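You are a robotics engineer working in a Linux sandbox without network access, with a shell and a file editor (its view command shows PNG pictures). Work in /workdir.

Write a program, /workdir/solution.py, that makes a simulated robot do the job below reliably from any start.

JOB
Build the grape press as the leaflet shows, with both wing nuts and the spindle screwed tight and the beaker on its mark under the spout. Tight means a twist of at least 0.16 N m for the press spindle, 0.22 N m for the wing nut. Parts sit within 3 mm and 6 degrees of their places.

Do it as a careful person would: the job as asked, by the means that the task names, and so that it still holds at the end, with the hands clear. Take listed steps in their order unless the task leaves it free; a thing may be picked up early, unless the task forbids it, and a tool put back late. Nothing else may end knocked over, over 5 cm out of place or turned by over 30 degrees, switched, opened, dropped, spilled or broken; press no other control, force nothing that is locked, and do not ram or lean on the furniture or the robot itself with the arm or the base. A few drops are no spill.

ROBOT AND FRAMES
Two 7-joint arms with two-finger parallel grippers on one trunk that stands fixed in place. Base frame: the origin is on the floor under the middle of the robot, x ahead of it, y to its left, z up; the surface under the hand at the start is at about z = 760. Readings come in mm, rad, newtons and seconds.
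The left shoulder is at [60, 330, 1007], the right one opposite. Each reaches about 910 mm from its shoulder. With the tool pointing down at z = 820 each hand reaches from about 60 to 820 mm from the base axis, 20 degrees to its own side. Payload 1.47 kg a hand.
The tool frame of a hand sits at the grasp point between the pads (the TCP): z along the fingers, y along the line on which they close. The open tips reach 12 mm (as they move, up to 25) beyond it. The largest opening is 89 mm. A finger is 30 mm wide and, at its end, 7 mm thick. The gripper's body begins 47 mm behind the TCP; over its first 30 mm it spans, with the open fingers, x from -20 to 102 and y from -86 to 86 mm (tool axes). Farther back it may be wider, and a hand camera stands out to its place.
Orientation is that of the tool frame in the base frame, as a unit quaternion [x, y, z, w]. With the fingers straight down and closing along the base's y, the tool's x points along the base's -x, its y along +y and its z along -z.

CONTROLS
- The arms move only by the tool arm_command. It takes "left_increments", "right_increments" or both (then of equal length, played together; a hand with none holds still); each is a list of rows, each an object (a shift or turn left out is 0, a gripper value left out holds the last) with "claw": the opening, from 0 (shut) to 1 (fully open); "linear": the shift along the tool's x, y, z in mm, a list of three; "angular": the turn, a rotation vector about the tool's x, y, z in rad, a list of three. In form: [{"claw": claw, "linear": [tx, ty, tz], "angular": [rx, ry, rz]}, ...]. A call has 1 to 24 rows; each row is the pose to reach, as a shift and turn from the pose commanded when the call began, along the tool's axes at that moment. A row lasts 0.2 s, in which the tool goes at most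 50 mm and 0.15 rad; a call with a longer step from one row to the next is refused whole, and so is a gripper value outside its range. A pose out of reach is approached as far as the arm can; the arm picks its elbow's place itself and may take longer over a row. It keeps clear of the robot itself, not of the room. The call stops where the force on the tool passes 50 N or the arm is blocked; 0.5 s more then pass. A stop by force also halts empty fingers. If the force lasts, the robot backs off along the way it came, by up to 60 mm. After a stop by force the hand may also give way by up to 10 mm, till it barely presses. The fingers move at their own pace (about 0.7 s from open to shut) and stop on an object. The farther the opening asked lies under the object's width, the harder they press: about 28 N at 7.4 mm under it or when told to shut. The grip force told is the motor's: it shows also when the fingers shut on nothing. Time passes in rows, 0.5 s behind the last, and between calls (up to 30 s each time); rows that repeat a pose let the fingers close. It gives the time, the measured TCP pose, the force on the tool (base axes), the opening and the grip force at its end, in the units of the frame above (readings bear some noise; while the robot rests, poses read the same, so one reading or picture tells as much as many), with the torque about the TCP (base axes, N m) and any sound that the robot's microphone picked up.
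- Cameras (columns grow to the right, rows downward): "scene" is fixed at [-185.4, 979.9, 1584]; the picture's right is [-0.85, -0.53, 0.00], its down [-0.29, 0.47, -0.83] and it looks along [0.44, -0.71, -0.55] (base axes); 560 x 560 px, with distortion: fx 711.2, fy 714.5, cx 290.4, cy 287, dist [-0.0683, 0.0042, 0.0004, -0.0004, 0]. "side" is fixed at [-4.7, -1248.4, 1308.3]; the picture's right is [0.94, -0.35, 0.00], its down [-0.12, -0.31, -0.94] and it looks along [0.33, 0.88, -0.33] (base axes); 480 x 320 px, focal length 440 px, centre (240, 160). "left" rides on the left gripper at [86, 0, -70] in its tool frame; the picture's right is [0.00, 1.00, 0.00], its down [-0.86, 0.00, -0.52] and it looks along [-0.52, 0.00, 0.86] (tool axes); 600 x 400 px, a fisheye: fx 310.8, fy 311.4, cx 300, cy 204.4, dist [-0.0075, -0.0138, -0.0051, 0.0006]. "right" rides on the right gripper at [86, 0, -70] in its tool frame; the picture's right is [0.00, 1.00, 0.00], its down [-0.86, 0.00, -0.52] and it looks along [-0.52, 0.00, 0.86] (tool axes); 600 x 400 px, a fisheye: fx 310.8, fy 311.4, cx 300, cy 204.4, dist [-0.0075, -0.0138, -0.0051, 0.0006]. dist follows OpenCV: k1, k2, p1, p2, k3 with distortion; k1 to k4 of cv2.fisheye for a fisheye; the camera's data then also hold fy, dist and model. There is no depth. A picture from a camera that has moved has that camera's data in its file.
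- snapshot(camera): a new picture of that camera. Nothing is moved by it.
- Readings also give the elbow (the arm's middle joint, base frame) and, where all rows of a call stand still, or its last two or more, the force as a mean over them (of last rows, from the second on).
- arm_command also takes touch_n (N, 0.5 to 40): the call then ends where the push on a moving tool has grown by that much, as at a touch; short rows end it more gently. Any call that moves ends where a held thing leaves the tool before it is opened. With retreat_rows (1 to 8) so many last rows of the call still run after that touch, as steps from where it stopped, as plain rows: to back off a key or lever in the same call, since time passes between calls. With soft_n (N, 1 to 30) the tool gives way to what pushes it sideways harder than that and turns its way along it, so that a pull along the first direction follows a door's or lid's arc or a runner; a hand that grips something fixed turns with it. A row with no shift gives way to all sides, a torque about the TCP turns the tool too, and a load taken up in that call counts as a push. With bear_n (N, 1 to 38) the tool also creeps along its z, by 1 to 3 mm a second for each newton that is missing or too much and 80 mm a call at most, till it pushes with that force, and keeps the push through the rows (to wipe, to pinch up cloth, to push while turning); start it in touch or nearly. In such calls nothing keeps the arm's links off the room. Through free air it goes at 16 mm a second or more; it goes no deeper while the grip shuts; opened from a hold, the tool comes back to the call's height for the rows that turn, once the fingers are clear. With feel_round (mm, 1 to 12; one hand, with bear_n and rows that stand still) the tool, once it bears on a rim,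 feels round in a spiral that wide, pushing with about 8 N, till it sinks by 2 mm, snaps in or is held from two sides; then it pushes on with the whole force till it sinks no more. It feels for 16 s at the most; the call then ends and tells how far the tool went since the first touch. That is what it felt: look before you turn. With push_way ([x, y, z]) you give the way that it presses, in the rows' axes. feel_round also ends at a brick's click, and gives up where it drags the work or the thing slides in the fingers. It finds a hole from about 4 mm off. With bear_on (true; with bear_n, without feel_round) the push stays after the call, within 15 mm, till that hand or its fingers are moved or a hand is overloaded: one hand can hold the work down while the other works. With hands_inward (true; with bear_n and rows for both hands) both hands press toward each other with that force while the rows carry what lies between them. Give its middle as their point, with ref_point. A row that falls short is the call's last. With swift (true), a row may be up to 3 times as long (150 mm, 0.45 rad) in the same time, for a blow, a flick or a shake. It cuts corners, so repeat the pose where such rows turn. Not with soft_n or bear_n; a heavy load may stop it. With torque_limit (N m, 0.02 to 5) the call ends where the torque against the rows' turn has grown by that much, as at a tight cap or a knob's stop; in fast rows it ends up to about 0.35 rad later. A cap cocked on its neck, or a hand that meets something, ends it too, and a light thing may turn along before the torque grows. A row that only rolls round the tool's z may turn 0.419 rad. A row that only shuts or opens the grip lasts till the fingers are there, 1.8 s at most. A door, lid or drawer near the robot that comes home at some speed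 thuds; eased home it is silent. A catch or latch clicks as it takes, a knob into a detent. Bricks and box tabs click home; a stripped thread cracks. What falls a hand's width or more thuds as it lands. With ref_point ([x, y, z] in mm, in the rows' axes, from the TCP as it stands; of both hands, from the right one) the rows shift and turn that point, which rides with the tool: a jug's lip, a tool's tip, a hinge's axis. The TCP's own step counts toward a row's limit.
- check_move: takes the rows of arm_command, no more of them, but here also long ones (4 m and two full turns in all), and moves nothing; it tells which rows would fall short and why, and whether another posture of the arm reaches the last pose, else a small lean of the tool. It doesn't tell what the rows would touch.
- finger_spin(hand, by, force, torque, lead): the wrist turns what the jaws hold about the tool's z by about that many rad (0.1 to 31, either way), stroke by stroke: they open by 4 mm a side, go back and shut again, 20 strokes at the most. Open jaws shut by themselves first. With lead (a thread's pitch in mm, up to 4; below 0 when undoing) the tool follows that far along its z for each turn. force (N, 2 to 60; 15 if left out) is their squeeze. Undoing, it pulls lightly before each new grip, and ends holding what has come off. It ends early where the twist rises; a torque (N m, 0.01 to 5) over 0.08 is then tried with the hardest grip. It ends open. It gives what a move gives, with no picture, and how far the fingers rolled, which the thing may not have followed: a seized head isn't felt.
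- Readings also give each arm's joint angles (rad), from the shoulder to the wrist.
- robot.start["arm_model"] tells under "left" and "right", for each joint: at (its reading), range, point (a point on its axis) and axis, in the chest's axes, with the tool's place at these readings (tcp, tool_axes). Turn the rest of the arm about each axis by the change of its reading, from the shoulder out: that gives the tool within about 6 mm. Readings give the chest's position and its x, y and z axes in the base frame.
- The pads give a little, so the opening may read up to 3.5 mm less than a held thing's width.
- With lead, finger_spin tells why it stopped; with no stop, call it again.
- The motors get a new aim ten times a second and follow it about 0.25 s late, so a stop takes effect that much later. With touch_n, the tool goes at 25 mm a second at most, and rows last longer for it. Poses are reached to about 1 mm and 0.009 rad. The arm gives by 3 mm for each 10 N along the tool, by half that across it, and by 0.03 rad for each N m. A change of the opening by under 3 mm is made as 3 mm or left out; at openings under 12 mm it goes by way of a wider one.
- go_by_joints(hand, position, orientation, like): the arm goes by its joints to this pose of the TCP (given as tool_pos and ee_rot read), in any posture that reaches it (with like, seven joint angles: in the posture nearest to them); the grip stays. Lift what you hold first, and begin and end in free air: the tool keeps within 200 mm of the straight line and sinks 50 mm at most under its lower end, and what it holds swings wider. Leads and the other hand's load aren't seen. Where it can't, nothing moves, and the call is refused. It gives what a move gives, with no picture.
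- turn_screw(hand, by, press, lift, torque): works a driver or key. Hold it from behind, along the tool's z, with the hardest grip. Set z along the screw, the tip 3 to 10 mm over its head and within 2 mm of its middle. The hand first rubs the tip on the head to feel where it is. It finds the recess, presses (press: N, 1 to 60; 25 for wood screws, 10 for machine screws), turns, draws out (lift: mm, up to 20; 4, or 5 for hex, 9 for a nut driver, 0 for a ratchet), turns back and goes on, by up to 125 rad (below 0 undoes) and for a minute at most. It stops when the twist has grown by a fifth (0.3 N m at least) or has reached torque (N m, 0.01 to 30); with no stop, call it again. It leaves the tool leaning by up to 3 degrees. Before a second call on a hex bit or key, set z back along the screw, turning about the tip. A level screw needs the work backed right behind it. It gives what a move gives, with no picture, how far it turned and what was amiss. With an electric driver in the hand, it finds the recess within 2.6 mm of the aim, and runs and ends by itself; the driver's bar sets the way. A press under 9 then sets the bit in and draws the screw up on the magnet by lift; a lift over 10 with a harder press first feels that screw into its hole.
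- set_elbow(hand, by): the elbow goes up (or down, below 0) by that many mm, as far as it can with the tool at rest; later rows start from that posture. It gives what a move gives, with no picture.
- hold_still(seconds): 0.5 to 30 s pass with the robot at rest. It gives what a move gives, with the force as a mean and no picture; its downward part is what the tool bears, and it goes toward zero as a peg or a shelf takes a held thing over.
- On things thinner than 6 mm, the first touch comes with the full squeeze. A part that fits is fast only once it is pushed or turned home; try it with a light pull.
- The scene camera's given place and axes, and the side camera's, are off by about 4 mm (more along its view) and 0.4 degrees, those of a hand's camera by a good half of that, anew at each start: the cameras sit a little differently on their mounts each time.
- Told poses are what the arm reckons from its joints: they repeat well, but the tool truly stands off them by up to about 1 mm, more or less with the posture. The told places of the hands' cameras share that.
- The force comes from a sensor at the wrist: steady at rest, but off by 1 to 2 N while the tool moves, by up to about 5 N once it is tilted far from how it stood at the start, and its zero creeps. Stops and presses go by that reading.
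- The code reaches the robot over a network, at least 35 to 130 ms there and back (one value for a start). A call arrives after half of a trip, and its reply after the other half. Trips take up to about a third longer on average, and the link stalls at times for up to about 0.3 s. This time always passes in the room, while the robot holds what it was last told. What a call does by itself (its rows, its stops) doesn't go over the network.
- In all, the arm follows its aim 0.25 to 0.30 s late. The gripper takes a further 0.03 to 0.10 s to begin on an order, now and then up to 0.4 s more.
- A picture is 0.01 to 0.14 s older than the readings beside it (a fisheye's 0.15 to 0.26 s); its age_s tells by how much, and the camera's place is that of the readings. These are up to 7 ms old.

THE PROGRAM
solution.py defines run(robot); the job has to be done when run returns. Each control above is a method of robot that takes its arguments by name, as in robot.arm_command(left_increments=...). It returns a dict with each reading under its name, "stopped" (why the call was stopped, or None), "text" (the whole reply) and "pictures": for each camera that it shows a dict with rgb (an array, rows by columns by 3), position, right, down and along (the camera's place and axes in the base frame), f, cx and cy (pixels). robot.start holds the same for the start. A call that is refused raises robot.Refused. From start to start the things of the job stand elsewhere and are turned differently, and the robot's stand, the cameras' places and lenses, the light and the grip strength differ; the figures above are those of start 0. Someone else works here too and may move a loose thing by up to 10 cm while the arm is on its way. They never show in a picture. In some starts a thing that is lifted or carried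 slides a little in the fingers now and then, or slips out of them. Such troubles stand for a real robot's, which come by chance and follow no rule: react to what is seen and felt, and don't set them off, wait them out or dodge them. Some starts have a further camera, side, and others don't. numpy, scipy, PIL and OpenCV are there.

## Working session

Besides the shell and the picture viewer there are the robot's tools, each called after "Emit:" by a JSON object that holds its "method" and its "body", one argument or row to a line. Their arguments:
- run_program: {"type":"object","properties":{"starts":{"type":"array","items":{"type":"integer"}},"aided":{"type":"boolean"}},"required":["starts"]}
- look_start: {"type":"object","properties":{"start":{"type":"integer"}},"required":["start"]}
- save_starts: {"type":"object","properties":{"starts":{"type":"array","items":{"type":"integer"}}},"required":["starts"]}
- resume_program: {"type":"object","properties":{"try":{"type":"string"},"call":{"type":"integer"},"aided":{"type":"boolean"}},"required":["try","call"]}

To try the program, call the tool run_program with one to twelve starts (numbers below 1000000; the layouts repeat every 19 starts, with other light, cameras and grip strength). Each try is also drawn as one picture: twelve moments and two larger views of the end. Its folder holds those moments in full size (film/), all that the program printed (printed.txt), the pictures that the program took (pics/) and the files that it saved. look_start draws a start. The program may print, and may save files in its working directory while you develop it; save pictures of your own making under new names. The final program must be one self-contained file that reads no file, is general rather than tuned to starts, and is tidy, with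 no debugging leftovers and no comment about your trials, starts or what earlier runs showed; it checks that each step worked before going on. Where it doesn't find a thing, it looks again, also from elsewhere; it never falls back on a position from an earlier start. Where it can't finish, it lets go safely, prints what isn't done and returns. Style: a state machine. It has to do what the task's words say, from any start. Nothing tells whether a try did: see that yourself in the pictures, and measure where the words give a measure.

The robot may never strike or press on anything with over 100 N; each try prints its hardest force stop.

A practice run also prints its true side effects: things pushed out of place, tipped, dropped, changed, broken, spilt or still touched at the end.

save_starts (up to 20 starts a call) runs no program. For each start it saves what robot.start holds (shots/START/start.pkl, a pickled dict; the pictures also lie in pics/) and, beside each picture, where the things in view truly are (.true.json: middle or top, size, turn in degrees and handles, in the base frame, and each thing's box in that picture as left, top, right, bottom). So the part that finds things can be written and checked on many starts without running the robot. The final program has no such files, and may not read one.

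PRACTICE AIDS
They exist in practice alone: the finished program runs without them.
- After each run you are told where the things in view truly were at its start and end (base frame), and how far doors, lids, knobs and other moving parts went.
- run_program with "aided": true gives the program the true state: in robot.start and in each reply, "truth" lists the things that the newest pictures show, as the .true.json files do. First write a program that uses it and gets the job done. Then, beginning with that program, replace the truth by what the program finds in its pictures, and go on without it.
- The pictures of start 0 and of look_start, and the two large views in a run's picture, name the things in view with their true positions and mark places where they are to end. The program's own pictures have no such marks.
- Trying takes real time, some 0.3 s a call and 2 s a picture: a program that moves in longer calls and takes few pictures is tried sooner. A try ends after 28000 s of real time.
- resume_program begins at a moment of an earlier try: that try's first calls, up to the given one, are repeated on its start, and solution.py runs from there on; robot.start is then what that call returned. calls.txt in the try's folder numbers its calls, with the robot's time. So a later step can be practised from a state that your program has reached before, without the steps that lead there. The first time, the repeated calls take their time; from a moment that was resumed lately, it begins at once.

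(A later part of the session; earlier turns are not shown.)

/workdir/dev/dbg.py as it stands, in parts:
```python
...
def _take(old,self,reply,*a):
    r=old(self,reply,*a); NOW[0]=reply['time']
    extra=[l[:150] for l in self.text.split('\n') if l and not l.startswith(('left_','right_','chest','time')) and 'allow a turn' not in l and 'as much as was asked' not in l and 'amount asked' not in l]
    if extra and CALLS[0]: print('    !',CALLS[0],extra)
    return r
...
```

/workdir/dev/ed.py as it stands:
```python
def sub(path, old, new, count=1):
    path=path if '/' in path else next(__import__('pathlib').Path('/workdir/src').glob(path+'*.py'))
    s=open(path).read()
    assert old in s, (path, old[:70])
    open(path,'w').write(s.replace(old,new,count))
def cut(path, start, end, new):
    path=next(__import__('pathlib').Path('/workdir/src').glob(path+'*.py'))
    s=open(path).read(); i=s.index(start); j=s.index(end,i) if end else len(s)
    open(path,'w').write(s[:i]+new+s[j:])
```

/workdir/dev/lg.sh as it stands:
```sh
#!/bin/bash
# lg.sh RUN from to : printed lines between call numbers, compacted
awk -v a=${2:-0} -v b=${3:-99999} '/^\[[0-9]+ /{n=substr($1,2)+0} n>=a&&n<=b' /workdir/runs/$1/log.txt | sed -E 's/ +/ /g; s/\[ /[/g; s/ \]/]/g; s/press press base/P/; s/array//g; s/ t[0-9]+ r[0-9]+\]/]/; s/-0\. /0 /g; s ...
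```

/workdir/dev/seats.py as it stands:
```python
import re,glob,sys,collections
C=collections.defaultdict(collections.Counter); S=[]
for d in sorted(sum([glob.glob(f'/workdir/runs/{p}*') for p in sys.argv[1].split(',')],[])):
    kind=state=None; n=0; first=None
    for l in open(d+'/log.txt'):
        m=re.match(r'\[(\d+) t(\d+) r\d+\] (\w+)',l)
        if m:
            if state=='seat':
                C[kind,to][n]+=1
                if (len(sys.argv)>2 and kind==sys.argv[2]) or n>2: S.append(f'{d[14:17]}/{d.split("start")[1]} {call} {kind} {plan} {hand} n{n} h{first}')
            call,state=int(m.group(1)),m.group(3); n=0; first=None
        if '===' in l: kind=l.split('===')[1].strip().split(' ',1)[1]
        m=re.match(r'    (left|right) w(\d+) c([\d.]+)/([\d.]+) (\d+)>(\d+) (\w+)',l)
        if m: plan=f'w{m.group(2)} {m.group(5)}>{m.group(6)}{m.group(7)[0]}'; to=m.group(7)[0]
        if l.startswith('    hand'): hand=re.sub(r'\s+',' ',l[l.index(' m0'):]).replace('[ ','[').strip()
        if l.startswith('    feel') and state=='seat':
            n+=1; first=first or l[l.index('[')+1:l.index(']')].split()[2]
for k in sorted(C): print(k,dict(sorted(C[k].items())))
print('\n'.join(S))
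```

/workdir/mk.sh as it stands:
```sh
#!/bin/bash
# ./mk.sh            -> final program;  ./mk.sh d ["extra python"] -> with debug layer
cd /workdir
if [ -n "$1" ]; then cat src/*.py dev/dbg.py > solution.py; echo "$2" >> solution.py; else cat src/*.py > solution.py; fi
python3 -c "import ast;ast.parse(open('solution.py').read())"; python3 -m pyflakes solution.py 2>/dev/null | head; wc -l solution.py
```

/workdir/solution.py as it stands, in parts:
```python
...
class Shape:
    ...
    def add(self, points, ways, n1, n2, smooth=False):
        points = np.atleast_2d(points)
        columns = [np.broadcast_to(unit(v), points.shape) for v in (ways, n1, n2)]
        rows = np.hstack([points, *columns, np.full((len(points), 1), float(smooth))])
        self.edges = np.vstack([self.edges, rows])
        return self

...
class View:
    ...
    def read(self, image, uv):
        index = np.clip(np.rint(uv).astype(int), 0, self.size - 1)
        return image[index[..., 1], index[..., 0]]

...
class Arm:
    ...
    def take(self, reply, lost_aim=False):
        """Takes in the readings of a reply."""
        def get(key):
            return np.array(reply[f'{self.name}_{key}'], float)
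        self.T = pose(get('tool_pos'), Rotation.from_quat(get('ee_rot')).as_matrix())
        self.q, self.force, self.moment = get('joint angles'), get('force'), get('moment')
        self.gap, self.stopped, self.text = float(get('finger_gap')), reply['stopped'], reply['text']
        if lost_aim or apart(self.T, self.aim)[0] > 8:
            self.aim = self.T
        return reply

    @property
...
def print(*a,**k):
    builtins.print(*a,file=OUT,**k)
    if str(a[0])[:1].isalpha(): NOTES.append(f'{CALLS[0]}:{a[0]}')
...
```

```bash
cd /workdir; cat src/b_see.py; python3 dev/seats.py 028 | tail -25
```

```text
# ---------------------------------------------------------------- seeing

MOUNT = frame((86, 0, -70), (-0.517, 0, 0.856), EY)
UNTRIED = (3, 3, 3, 0.01, 0.01, 0.01)
STEADY = (0.3, 0.3, 0.3, 1e-3, 1e-3, 1e-3)
LOOSE = (10, 10, 10, 0.4, 0.4, 0.4)
LEVEL = (10, 10, 0.1, 1e-4, 1e-4, 0.2)


def finger_tip(gap):
    """How far the fingers reach beyond the TCP at an opening."""
    return math.sqrt(60 ** 2 - (gap / 2 - 8.5) ** 2) - 35.7


def finger_bodies(gap):
    """The fingers and the palm, as far as they block the hand camera's view."""
    tip, bodies = finger_tip(gap), [block(-30, 30, -55, 55, -150, -47)]
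    for s in (-1, 1):
        side = [(0, 1), (7.5, 1), (14, -28), (14, -46), (0, -46)]
        bodies.append(Solid([(x, s * (gap / 2 + y), tip + z) for x in (-16, 16) for y, z in side]))
        bodies.append(block(-30, 19, s * (gap / 2 - 2), s * 90, -80, tip - 42))
    return bodies


def sector(twice, side=0.0):
    """Which of eight directions an edge has, given as twice the angle of its normal."""
    return np.rint(np.angle(twice) * 4 / math.pi + side).astype(int) % 8


class Camera:
    """A hand's camera. Its mount is put right by looking at the press from several sides.

    give: how far (mm, rad) a picture may have been taken off the pose that is reckoned for it.
    """

    def __init__(self, give=UNTRIED):
        self.mount, self.give = MOUNT.copy(), give


class View:
    """One fisheye picture, with the pose of the tool that carried the camera."""

    def __init__(self, picture, camera, tool, gap):
        self.camera, self.tool = camera, tool
        self.rgb = np.asarray(picture['rgb'])
        self.size = np.array(self.rgb.shape[1::-1])
        self.focal = np.array([picture['f'], picture.get('fy', picture['f'])])
        self.centre = np.array([picture['cx'], picture['cy']])
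        self.dist = np.asarray(picture['dist'], float)
        gain = 150 / np.percentile(self.rgb[60:-100, 100:-100].max(2), 80)
        self.tone = cv2.GaussianBlur(np.sqrt(self.rgb.astype(np.float32) * np.float32(gain) + 8), (0, 0), 0.6)
        self.fingers = [s.at(tool) for s in finger_bodies(gap)]
        self.maps, self.known = {}, None

    @property
    def pose(self):
        return self.tool @ self.camera.mount

    def project(self, points, at=None):
        at = self.pose if at is None else at
        c = (points - at[:3, 3]) @ at[:3, :3]
        r = np.hypot(c[..., 0], c[..., 1]) + 1e-9
        t = np.arctan2(r, c[..., 2])
        scale = t * np.polyval([*self.dist[3::-1], 1], np.minimum(t * t, 2)) / r
        return c[..., :2] * scale[..., None] * self.focal + self.centre

    def rays(self, uv, at=None):
        at = self.pose if at is None else at
        xy = (uv - self.centre) / self.focal
        t = bent = np.linalg.norm(xy, axis=-1, keepdims=True) + 1e-9
        for _ in range(6):
            t = bent / np.polyval([*self.dist[3::-1], 1], t * t)
        return np.concatenate([xy * np.sin(t) / bent, np.cos(t)], -1) @ at[:3, :3].T

    def within(self, uv):
        return ((uv > 4) & (uv < self.size - 5)).all(-1) & (np.linalg.norm(uv - self.centre, axis=-1) < 305)

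    def shows(self, points, blockers=()):
        """Which points (n x 3) are in the picture and hidden neither by the fingers nor by the blockers."""
        eye, clear = self.pose[:3, 3], self.within(self.project(points))
        for solid in (*self.fingers, *blockers):
            if clear.any():
                clear[clear] = ~solid.hides(points[clear], eye)
        return clear

    def read(self, image, uv):
        index = np.clip(np.rint(uv).astype(int), 0, self.size - 1)
        return image[index[..., 1], index[..., 0]]

    def cached(self, key, make):
        if key not in self.maps:
            self.maps[key] = make()
        return self.maps[key]

    def thin_edges(self):
        """The picture's edges, one pixel wide, as complex numbers: twice the angle of their normal."""
        gx, gy = [cv2.Sobel(self.tone, cv2.CV_32F, *d, scale=1 / 8) for d in ((1, 0), (0, 1))]
        twice = cv2.GaussianBlur(np.dstack([(gx * gx - gy * gy).sum(2), 2 * (gx * gy).sum(2)]), (0, 0), 0.7)
        twice = twice[..., 0] + 1j * twice[..., 1]
        strength, angle = np.sqrt(np.abs(twice)).astype(np.float32), np.angle(twice) / 2
        v, u = np.indices(strength.shape, np.float32)
        ridge = np.ones(strength.shape, bool)
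        for s in (-1, 1):
            ridge &= strength >= cv2.remap(strength, (u + s * np.cos(angle)).astype(np.float32),
                                           (v + s * np.sin(angle)).astype(np.float32), cv2.INTER_LINEAR)
        floor = 0.04 + 1.2 * np.median(strength)
        return np.clip((strength - floor) / 0.3, 0, 1) * ridge * np.exp(2j * angle)

    def besides(self, points, pieces):
        """This picture, with no regard to the fingers or to some known edges (pieces, each about its point)."""
        known = np.zeros((*self.size[::-1], 8), np.uint8)
        uv = self.project(points[:, None] + pieces[:, None] * np.linspace(-0.5, 0.5, 5)[:, None])
        u, v = np.clip(np.rint(uv), 0, self.size - 1).astype(int).transpose(2, 0, 1)
        for side in (-0.5, 0.5):
            known[v, u, sector(-((uv[:, -1] - uv[:, 0]) @ (1, 1j)) ** 2, side)[:, None]] = 1
        coarse = grid(*[np.arange(2, size, 4) for size in self.size])
        hidden = ~self.shows(self.pose[:3, 3] + 400 * self.rays(coarse)).reshape(self.size // 4).T
        known[hidden.repeat(4, 0).repeat(4, 1)] = 1
        view, edges = copy.copy(self), self.cached('edges', self.thin_edges)
        view.known = cv2.dilate(known, cv2.getStructuringElement(cv2.MORPH_ELLIPSE, (5, 5)))
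        view.maps = {'edges': edges * (np.take_along_axis(view.known, sector(edges)[..., None], 2)[..., 0] == 0)}
        return view

    def heeds(self, uv, along):
        """Which of some expected edges don't fall on known ones."""
        if self.known is None:
            return np.ones(len(uv), bool)
        return self.read(self.known, uv)[np.arange(len(uv)), sector(-(along @ (1, 1j)) ** 2)] == 0

    def field(self, blur):
        """The edges, spread out so that a shape still scores when it is a few pixels off."""
        def make():
            edges = self.cached('edges', self.thin_edges)
            spread = cv2.GaussianBlur(np.dstack([edges.real, edges.imag]).astype(np.float32), (0, 0), blur)
            spread *= 2.5 * blur
            return (spread / np.maximum(1, np.linalg.norm(spread, axis=2, keepdims=True))).reshape(-1, 2).T.copy()
        return self.cached(('field', blur), make)

    def corners(self):
        """How much edges of differing directions crowd round each pixel, from 0 to 1."""
        def make():
            edges = self.cached('edges', self.thin_edges)
            parts = cv2.GaussianBlur(np.dstack([edges.real, edges.imag, np.abs(edges)]).astype(np.float32), (0, 0), 6)
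            return np.clip((parts[..., 2] - np.hypot(parts[..., 0], parts[..., 1])) / 0.12, 0, 1)
        return self.cached('corners', make)

    def tint(self, name):
        """Where the picture has a colour, from 0 to 1."""
        def make():
            hue, pure, light = cv2.split(cv2.cvtColor((self.tone ** 2 - 8) / 150, cv2.COLOR_RGB2HSV))
            green = (hue > 75) & (hue < 185) & (pure > 0.14)
            mask = {'red': ((hue < 19) | (hue > 335)) & (pure > 0.35),
                    'warm': (hue > 19) & (hue < 58) & (pure > 0.2),
                    'black': (light < 0.52) & (pure < 0.62) & ~green,
                    'grey': (light > 0.35) & (pure < 0.42) & ~green,
                    'white': (light > 0.8) & (pure < 0.3) & ~green,
                    'enamel': ((hue > 185) & (hue < 320)) | ((light > 0.3) & (pure < 0.36) & ~green)}[name]
            return cv2.GaussianBlur(mask.astype(np.float32), (0, 0), 1.0)
        return self.cached(name, make)

    def nearest_edges(self, uv, along, reach):
        """Looks across each expected edge; gives the offset of the edge found and how clear it is."""
        across = along[:, ::-1] * (-1, 1)
        steps = np.arange(-reach - 1.5, reach + 1.6, 0.5)
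        lines = uv[:, None] + across[:, None] * steps[:, None]
        strips = [cv2.remap(self.tone, (lines + k * along[:, None]).astype(np.float32), None, cv2.INTER_LINEAR)
                  for k in (-1, 0, 1)]
        profile = sum(strips) / 3
        slope = np.linalg.norm(profile[:, 3:] - profile[:, :-3], axis=2)
        lengthwise = np.linalg.norm(strips[2] - strips[0], axis=2) * 0.75
        steps = (steps[3:] + steps[:-3]) / 2
        peak = (slope[:, 1:-1] >= slope[:, 2:]) & (slope[:, 1:-1] > slope[:, :-2])
        peak &= lengthwise[:, 2:-3] + lengthwise[:, 3:-2] < 1.4 * slope[:, 1:-1]
        merit = peak * np.minimum(slope[:, 1:-1], 2.5) * np.exp(-(steps[1:-1] / reach) ** 2)
        i, row = merit.argmax(1) + 1, np.arange(len(uv))
        before, top, after = slope[row, i - 1], slope[row, i], slope[row, i + 1]
        offset = steps[i] + np.clip(0.25 * (before - after) / np.minimum(before - 2 * top + after, -1e-6), -0.25, 0.25)
        return offset, np.clip((top - 0.2) / 0.7, 0, 1) * (merit.max(1) > 0)


class Fit:
    """Draws a shape onto its edges in some pictures.

    give: how far (mm, rad) the pose is expected to be off, along and about the given axes,
    which pass through the shape's middle or through a pivot.
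    """

    def __init__(self, shape, T, views, give=LOOSE, axes=np.eye(3), blockers=(), camera=None, pivot=None):
        self.shape, self.T, self.views, self.blockers, self.camera = shape, T, views, blockers, camera
        self.axes = np.kron(np.eye(2), axes)
        self.stiffness = 1 / np.concatenate([give, UNTRIED, *(view.camera.give for view in views)])
        self.moved = np.zeros(len(self.stiffness))
        self.middle = shape.edges[:, :3].mean(0) if pivot is None else pivot
        self.match = self.evidence = self.length = 0.0
        self.seen = [None] * len(views)

    def eye(self, k):
        view = self.views[k]
        return nudged(view.pose, self.moved[12 + 6 * k:18 + 6 * k], view.pose[:3, 3])

    def measure(self, k, reach, anew):
        """The visible edge points of one view: place, plane normal per pixel, offset, clearness, length."""
        view, eye = self.views[k], self.eye(k)
        if anew:
            rows = self.shape.seen_from(apply(inv(self.T), eye[:3, 3]))
            self.seen[k] = rows[view.shows(apply(self.T, rows[:, :3]), self.blockers)]
        points, ways = apply(self.T, self.seen[k][:, :3]), self.seen[k][:, 3:6] @ self.T[:3, :3].T
        if not len(points):
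            return points, points, *np.zeros((3, 0))
        uv = view.project(points, eye)
        along = view.project(points + ways, eye) - uv
        offset, clear = view.nearest_edges(uv, unit(along), reach)
        normal = np.cross(unit(points - eye[:3, 3]), ways)
        length = np.linalg.norm(normal, axis=1) * view.heeds(uv, along)
        normal = unit(normal)
        gain = ((view.project(points + normal, eye) - uv) * unit(along)[:, ::-1] * (-1, 1)).sum(1)
        return points, normal * gain[:, None], offset, clear, length

    def step(self, reach, anew):
        middle, blocks, offsets, weights = apply(self.T, self.middle), [], [], []
        for k, view in enumerate(self.views):
            points, normal, offset, clear, length = self.measure(k, reach, anew)
            rows = np.zeros((len(points), len(self.moved)))
            rows[:, :6] = np.hstack([normal, np.cross(points - middle, normal)]) @ self.axes
            own = -np.hstack([normal, np.cross(points - view.pose[:3, 3], normal)])
            rows[:, 12 + 6 * k:18 + 6 * k] = own
            if view.camera is self.camera:
                rows[:, 6:12] = own @ np.kron(np.eye(2), view.tool[:3, :3])
            blocks.append(rows), offsets.append(offset), weights.append(clear * length)
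        rows, offset, weight = np.vstack(blocks), np.concatenate(offsets), np.concatenate(weights)
        change, scale = np.zeros(len(self.moved)), 0.15 + reach / 5
        for widen in (2, 1, 1):
            trust = weight / (1 + ((rows @ change - offset) / (scale * widen)) ** 2) / (0.6 + reach / 4) ** 2
            change = np.linalg.solve(rows.T @ (rows * trust[:, None]) + np.diag(self.stiffness ** 2),
                                     rows.T @ (offset * trust) - self.stiffness ** 2 * self.moved)
        self.moved += change
        self.T = nudged(self.T, self.axes @ change[:6], middle)
        if self.camera:
            self.camera.mount = nudged(self.camera.mount, change[6:12], self.camera.mount[:3, 3])

    def run(self, *reaches):
        """Gives itself, with length (of the edges in view), match (the share that was found) and evidence."""
        for i, reach in enumerate(reaches if self.views else ()):
            self.step(reach, i % 2 == 0)
        found = total = 0.0
        for k in range(len(self.views)):
            _, _, offset, clear, length = self.measure(k, 1.5, True)
            found += (length * np.minimum(1, 2 * clear) * np.exp(-(offset / 1.1) ** 4)).sum()
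            total += length.sum()
        self.length, self.match = total * self.shape.step, found / (total + 4)
        self.evidence = (found - 0.4 * total) * self.shape.step
        return self


def sweep(shape, middle, views, centre, rotations, shifts, blur):
    """Scores a shape, its middle near a centre, for every rotation (rows) and shift (columns)."""
    if (batches := len(rotations) * len(shape.edges) // 150_000) > 1:
        return np.vstack([sweep(shape, middle, views, centre, some, shifts, blur)
                          for some in np.array_split(rotations, batches)])
    scores = np.zeros((len(rotations), len(shifts)), np.float32)
    for view in views:
        which, row = np.nonzero(shape.facing((view.pose[:3, 3] - centre) @ rotations + middle))
        points = centre + np.einsum('nij,nj->ni', rotations[which], shape.edges[row, :3] - middle)
        uv = view.project(points)
        keep = view.within(uv)
        if not keep.any():
            continue
        which, row, points, uv = which[keep], row[keep], points[keep], uv[keep]
        _, first, column = np.unique(np.rint(2 * uv / blur) @ (1, 1e4), return_index=True, return_inverse=True)
        slope = view.project(points[first, None] + np.eye(3)) - uv[first, None]
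        ways = np.einsum('nij,nj->ni', rotations[which], shape.edges[row, 3:6])
        along = np.einsum('ni,ni->n', ways, (slope @ (1, 1j) / np.linalg.norm(slope, axis=(1, 2))[:, None])[column])
        twice = -along ** 2 / (np.abs(along) + 1e-9)
        weights = [sparse.csr_matrix((values.astype(np.float32), (which, column)), (len(rotations), len(first)))
                   for values in (twice.real, twice.imag)]
        origin = view.project(centre)
        bend = view.project(centre + shifts) - origin - shifts @ (view.project(centre + np.eye(3)) - origin)
        for some in np.array_split(np.arange(len(shifts)), 1 + len(first) * len(shifts) // 1_000_000):
            u, v = [np.clip(np.rint(uv[first, i, None] + slope[..., i] @ shifts[some].T + bend[some, i]),
                            0, view.size[i] - 1) for i in (0, 1)]
            index = (u + v * view.size[0]).astype(np.int32)
            scores[:, some] += sum(weight @ field[index] for weight, field in zip(weights, view.field(blur)))
        scores -= 0.2 * np.bincount(which, np.abs(along), len(rotations))[:, None]
    return scores
('beaker', 'f') {1: 7, 2: 4}
('lower hoop', 'f') {1: 12}
('plunger', 'f') {1: 6, 2: 6}
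('spindle', 'f') {1: 8, 2: 1, 5: 1, 9: 1}
('stave', 'P') {1: 2}
('stave', 'f') {1: 115, 2: 4, 3: 1}
('top ring', 'f') {1: 12}
('wing nut', 'P') {1: 13, 2: 5}
('wing nut', 'f') {1: 17, 2: 3, 3: 2}
('yoke', 'P') {1: 56, 2: 9}
('yoke', 'f') {1: 10, 7: 1}
028/109 670 spindle w16 24>90f m0.54 d[0.3 -0.4 -0.8 0.6 -0.1 0. ] n5 h29.3
028/110 543 wing nut w40 34>60f m0.70 d[-1.2 0.2 -0.2 -0.5 0.1 0.4] n3 h7.5
028/112 147 stave w9 0>0f m0.72 d[0.4 0.1 -0.1 -0.1 0.4 0.3] n3 h16.7
028/112 568 wing nut w40 41>60f m0.73 d[-0.5 -0. -0.4 -0.3 1. 0.6] n3 h9.2
028/115 702 spindle w52 21>75f m0.67 d[-1.4 0. -0.5 0.8 -0.4 -0.7] n9 h28.
028/118 374 yoke w30 0>0f m0.78 d[-0.5 0.2 0.2 -0. -0.5 -0. ] n7 h34.5
```

```bash
cd /workdir; bash dev/lg.sh 028_start118 362 400 | cut -c1-700; bash dev/lg.sh 028_start115 680 740 | cut -c1-900;  bash dev/lg.sh 028_start109 650 695 | cut -c1-700; bash dev/lg.sh 028_start112 289 325 | cut -c1-400
```

```text
[366] grasp  | feel free [0.2 0.6 -0.3] F[0.5 -1.3 0.] | shut 30.0 F[-0.3 -1. 0.8]
[371] transport 
[372] align  | hand yoke v60 m0.78 d[-0.5 0.2 0.2 0 -0.5 -0.] | P v[60] m0.60 e428 d[-0.4 -0.5 -0.2 0 0.1 -0.1]
[374] seat  | feel touch [0.8 -0.4 34.5] F[0.5 -1.4 -2.7] | feel touch [0.1 0.2 34.5] F[0.7 -1.1 -2.5] | feel touch [0.8 0 34.4] F[0.2 -1. -1.9] | feel touch [0.2 0 34.4] F[0.1 -1. -2.7] | feel touch [0.4 0.3 34.2] F[0.8 -0.8 -2.4] | feel touch [0.1 0 34.2] F[0.4 -1.3 -2.2] | feel free [-0.3 0 2.3] F[-0.2 -1.2 1.5]
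[392] release 
[394] check  | P v[61] m0.59 e539 d[-1.3 0.4 -0.1 0 0. 0.1] | rec yoke v[61] m0.82 e196 d[-0.3 0.1 -0.6 0.2 -0.2 -0.2] | off [-1.6 -0.3 -0.7 0 -0.4 -0.3]
[396] seated 
[396] next_step === 14 wing nut
[396] plan  | right w22 c1.04/0.51 16>0 PERCH [476. -567. 780.]
[396] approach  | rec wing nut v[62] m0.69 e56 d[0. -0.3 -0.1 0 0 -0.]

[686] next_step === 16 spindle
[686] plan  | left w52 c2.00/0.47 21>75 final [543. 60. 795.]
[686] approach  | rec spindle v[90] m0.54 e32 d[1.3 0.6 0.1 0 0 0.]
[692] grasp  | feel free [0.8 0.2 -0.1] F[-0.4 0 1.] | shut 51.3 F[-0.5 0.1 1.2]
[697] transport 
[700] align  | hand spindle v91 m0.67 d[-1.4 0 -0.5 0.8 -0.4 -0.7] | P v[91] m0.55 e119 d[0.9 1.3 -0.1 0 0 -0.1]
[702] seat  | feel touch [-0.4 0 28.] F[-2.3 1.5 0.6] | feel touch [0.1 0 28.] F[-2.3 1.1 0.8] | feel touch [0.2 -0.7 28.2] F[-2.4 1.2 1.5] | feel touch [-0.1 0.1 28.1] F[-2.5 1.4 1.2] | feel touch [-0.5 -0.1 28.3] F[-2.5 1.4 1.3] | feel touch [0. 0 28.2] F[-2.7 1.6 2.] | feel touch [0 0.4 28.5] F[-2.3 1. 0.7] | feel touch [0.3 -0.4 28.4] F[-2.3 1.7 1.1] | feel touch [-1.4 -2.6 3.5] F[-3. 0.3 1.3]
[726] release 
[728] check  | P v[92] m0.62 e448 d[0.6 0.2 0 0. 0 0.1] | rec spindle v[92] m0.85 e79 d[-1.3 -0.1 -1.5 0.6 -0.5 4.] | off [-0.5 0.7 0 0.7 -0.2 0.]
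[730] seated 
[730] take_head  | P v[93] m0.66 e866 d[-0.7 -0.8 0 0 0 -0.2] | refit spindle v[93] m0.84 e79 d[0.1 0 -1. 0.3 0.2 -0.5] | feel free [-0.1 0.4 -1.4] F[-1.7 0.2 0.]

[652] next_step === 16 spindle
[652] plan  | left w16 c2.69/0.19 24>90 final [668. 169. 787.]
[652] approach  | rec spindle v[84] m0.69 e61 d[-0.1 1. 0 0 0 0.]
[659] grasp  | feel free [0.3 -0.5 0.3] F[-0.2 -0.4 0.5] | shut 15.7 F[0.1 0.1 1.7]
[663] transport 
[668] align  | hand spindle v85 m0.54 d[0.3 -0.4 -0.8 0.6 -0.1 0.] | P v[85] m0.57 e196 d[1.5 -1.7 0.4 0 0 0.1]
[670] seat  | feel touch [-0.5 0.9 29.3] F[-2. -3.7 0.9] | feel touch [0.1 0.1 29.4] F[-2. -3.7 1.4] | feel touch [-0.7 -0.7 26.8] F[-3. -3. 1.6] | feel touch [-1.1 0 4.8] F[-4.1 -3.4 1.6] | feel touch [-0.7 0.1 2.9] F[-5.3 -3.9 -1.7]
[681] release 
[683] check  | P v[86] m0.65 e809 d[-0.1 0.2 0.5 0 0 -0.] | rec spindle v[86] m0.78 e60 d[0.2 -2.3 -0.9 0 0.2 -1.] | P v[87, 88, 89] m0.71 e3621 d[-0.5 0.4 -0.7 0 0 -0.3] | rec spindle v[87, 88, 89] m0.80 e203 d[2.7 -2.7 -2. 1.3 -0.1 3.7] | off [-0.1 0 0. 1.4 -0.1 -0.]

[289] seated 
[289] next_step === 10 lower hoop
[289] plan  | right w7 c0.71/0.45 15>15 final [459. -351. 778.]
[289] approach  | rec lower hoop v[50] m0.65 e214 d[-0.6 -0.8 0 0. 0 0.]
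[297] grasp  | feel free [0. 0.1 -0.1] F[-0.3 -0.3 0.8] | shut 8.1 F[0. -0.4 1.]
[302] transport 
[304] align  | hand lower hoop v51 m0.58 d[1.3 0.5 0.1 -0.3 -5.9 0.1] |lower hoop, align: it has shifted in the fingers
[306] recover  | feel free [0.2 1. 0.1] F[-0.6 -0.2 1.2]
[311] find  | gone wing nut [410. -484. 780.] | closely wing nut v[52, 53, 54] 9.9s (0.72, 195, ([405.9, -486.3, 777.5]), ([0.45, -0.89, -0.07])) | rec lower hoop v[52, 53, 54] m0.75 e1395 d[1.1 1.6 0 0.2 0.1 -0.1]
[322] plan  | right w7 c0.94/0.43 0>0 final [460. -350. 778.]
[322] approach  | rec lower hoop v[55] m0.64 e196 d[0.4 -0.5 0.2 0 0 -0.]
```

```bash
cd /workdir; ./mk.sh; rm -rf /tmp/src_030; cp -r src /tmp/src_030; cat > /tmp/lint.py <<'E'
import ast,builtins,collections,re
src=open('/workdir/solution.py').read(); tree=ast.parse(src)
defined=set(dir(builtins)); used=collections.Counter(); tops=set()
for n in ast.walk(tree):
    if isinstance(n,(ast.FunctionDef,ast.ClassDef)): defined.add(n.name); tops.add(n.name)
    elif isinstance(n,ast.arg): defined.add(n.arg)
    elif isinstance(n,ast.alias): defined.add(n.asname or n.name); tops.add(n.asname or n.name)
    elif isinstance(n,ast.ExceptHandler) and n.name: defined.add(n.name)
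    elif isinstance(n,ast.Name):
        if isinstance(n.ctx,ast.Store): defined.add(n.id)
        else: used[n.id]+=1
    elif isinstance(n,ast.Attribute) and isinstance(n.ctx,ast.Load): used['.'+n.attr]+=1
for n in tree.body:
    if isinstance(n,ast.Assign): tops|={x.id for t in n.targets for x in ast.walk(t) if isinstance(x,ast.Name)}
print('undefined',[u for u in used if u[0]!='.' and u not in defined])
print('unused',[t for t in tops if not used[t] and not used['.'+t] and not t.startswith('__')])
stored={n.attr for n in ast.walk(tree) if isinstance(n,ast.Attribute) and isinstance(n.ctx,ast.Store)}
print('unread attrs',[a for a in stored if not used['.'+a]])
for f in ast.walk(tree):
    if isinstance(f,ast.FunctionDef):
        names=[n for n in ast.walk(f) if isinstance(n,ast.Name)]
        loads={n.id for n in names if isinstance(n.ctx,ast.Load)}
        dead=({n.id for n in names if isinstance(n.ctx,ast.Store)}|{a.arg for a in f.args.args})-loads-{'_','self'}
        if dead: print(f.name,dead)
E
python3 /tmp/lint.py
```

```text
2393 solution.py
undefined []
unused []
unread attrs ['text']
```

```bash
cd /workdir; cat > /tmp/e3.py <<'E'
exec(open('/workdir/dev/ed.py').read())
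sub('e_',"self.gap, self.stopped, self.text = float(get('finger_gap')), reply['stopped'], reply['text']","self.gap, self.stopped = float(get('finger_gap')), reply['stopped']")
sub('e_',"""            self.aim = self.T
        return reply
""","""            self.aim = self.T
""")
sub('/workdir/dev/dbg.py',"for l in self.text.split('\\n')","for l in reply['text'].split('\\n')")
E
python3 /tmp/e3.py; grep -n 'self.take(\|\.take(' src/*.py; ./mk.sh; python3 /tmp/lint.py; rm -rf /tmp/src_030; cp -r src /tmp/src_030; md5sum solution.py
```

```text
src/e_arm.py:18:        self.take(robot.start, True)
src/e_arm.py:44:            self.take(reply)
src/e_arm.py:99:        self.take(reply)
src/e_arm.py:103:        self.take(self.robot.hold_still(seconds=seconds))
2392 solution.py
undefined []
unused []
unread attrs []
89030070aa0dd4d6728e01adc158506e  solution.py
```

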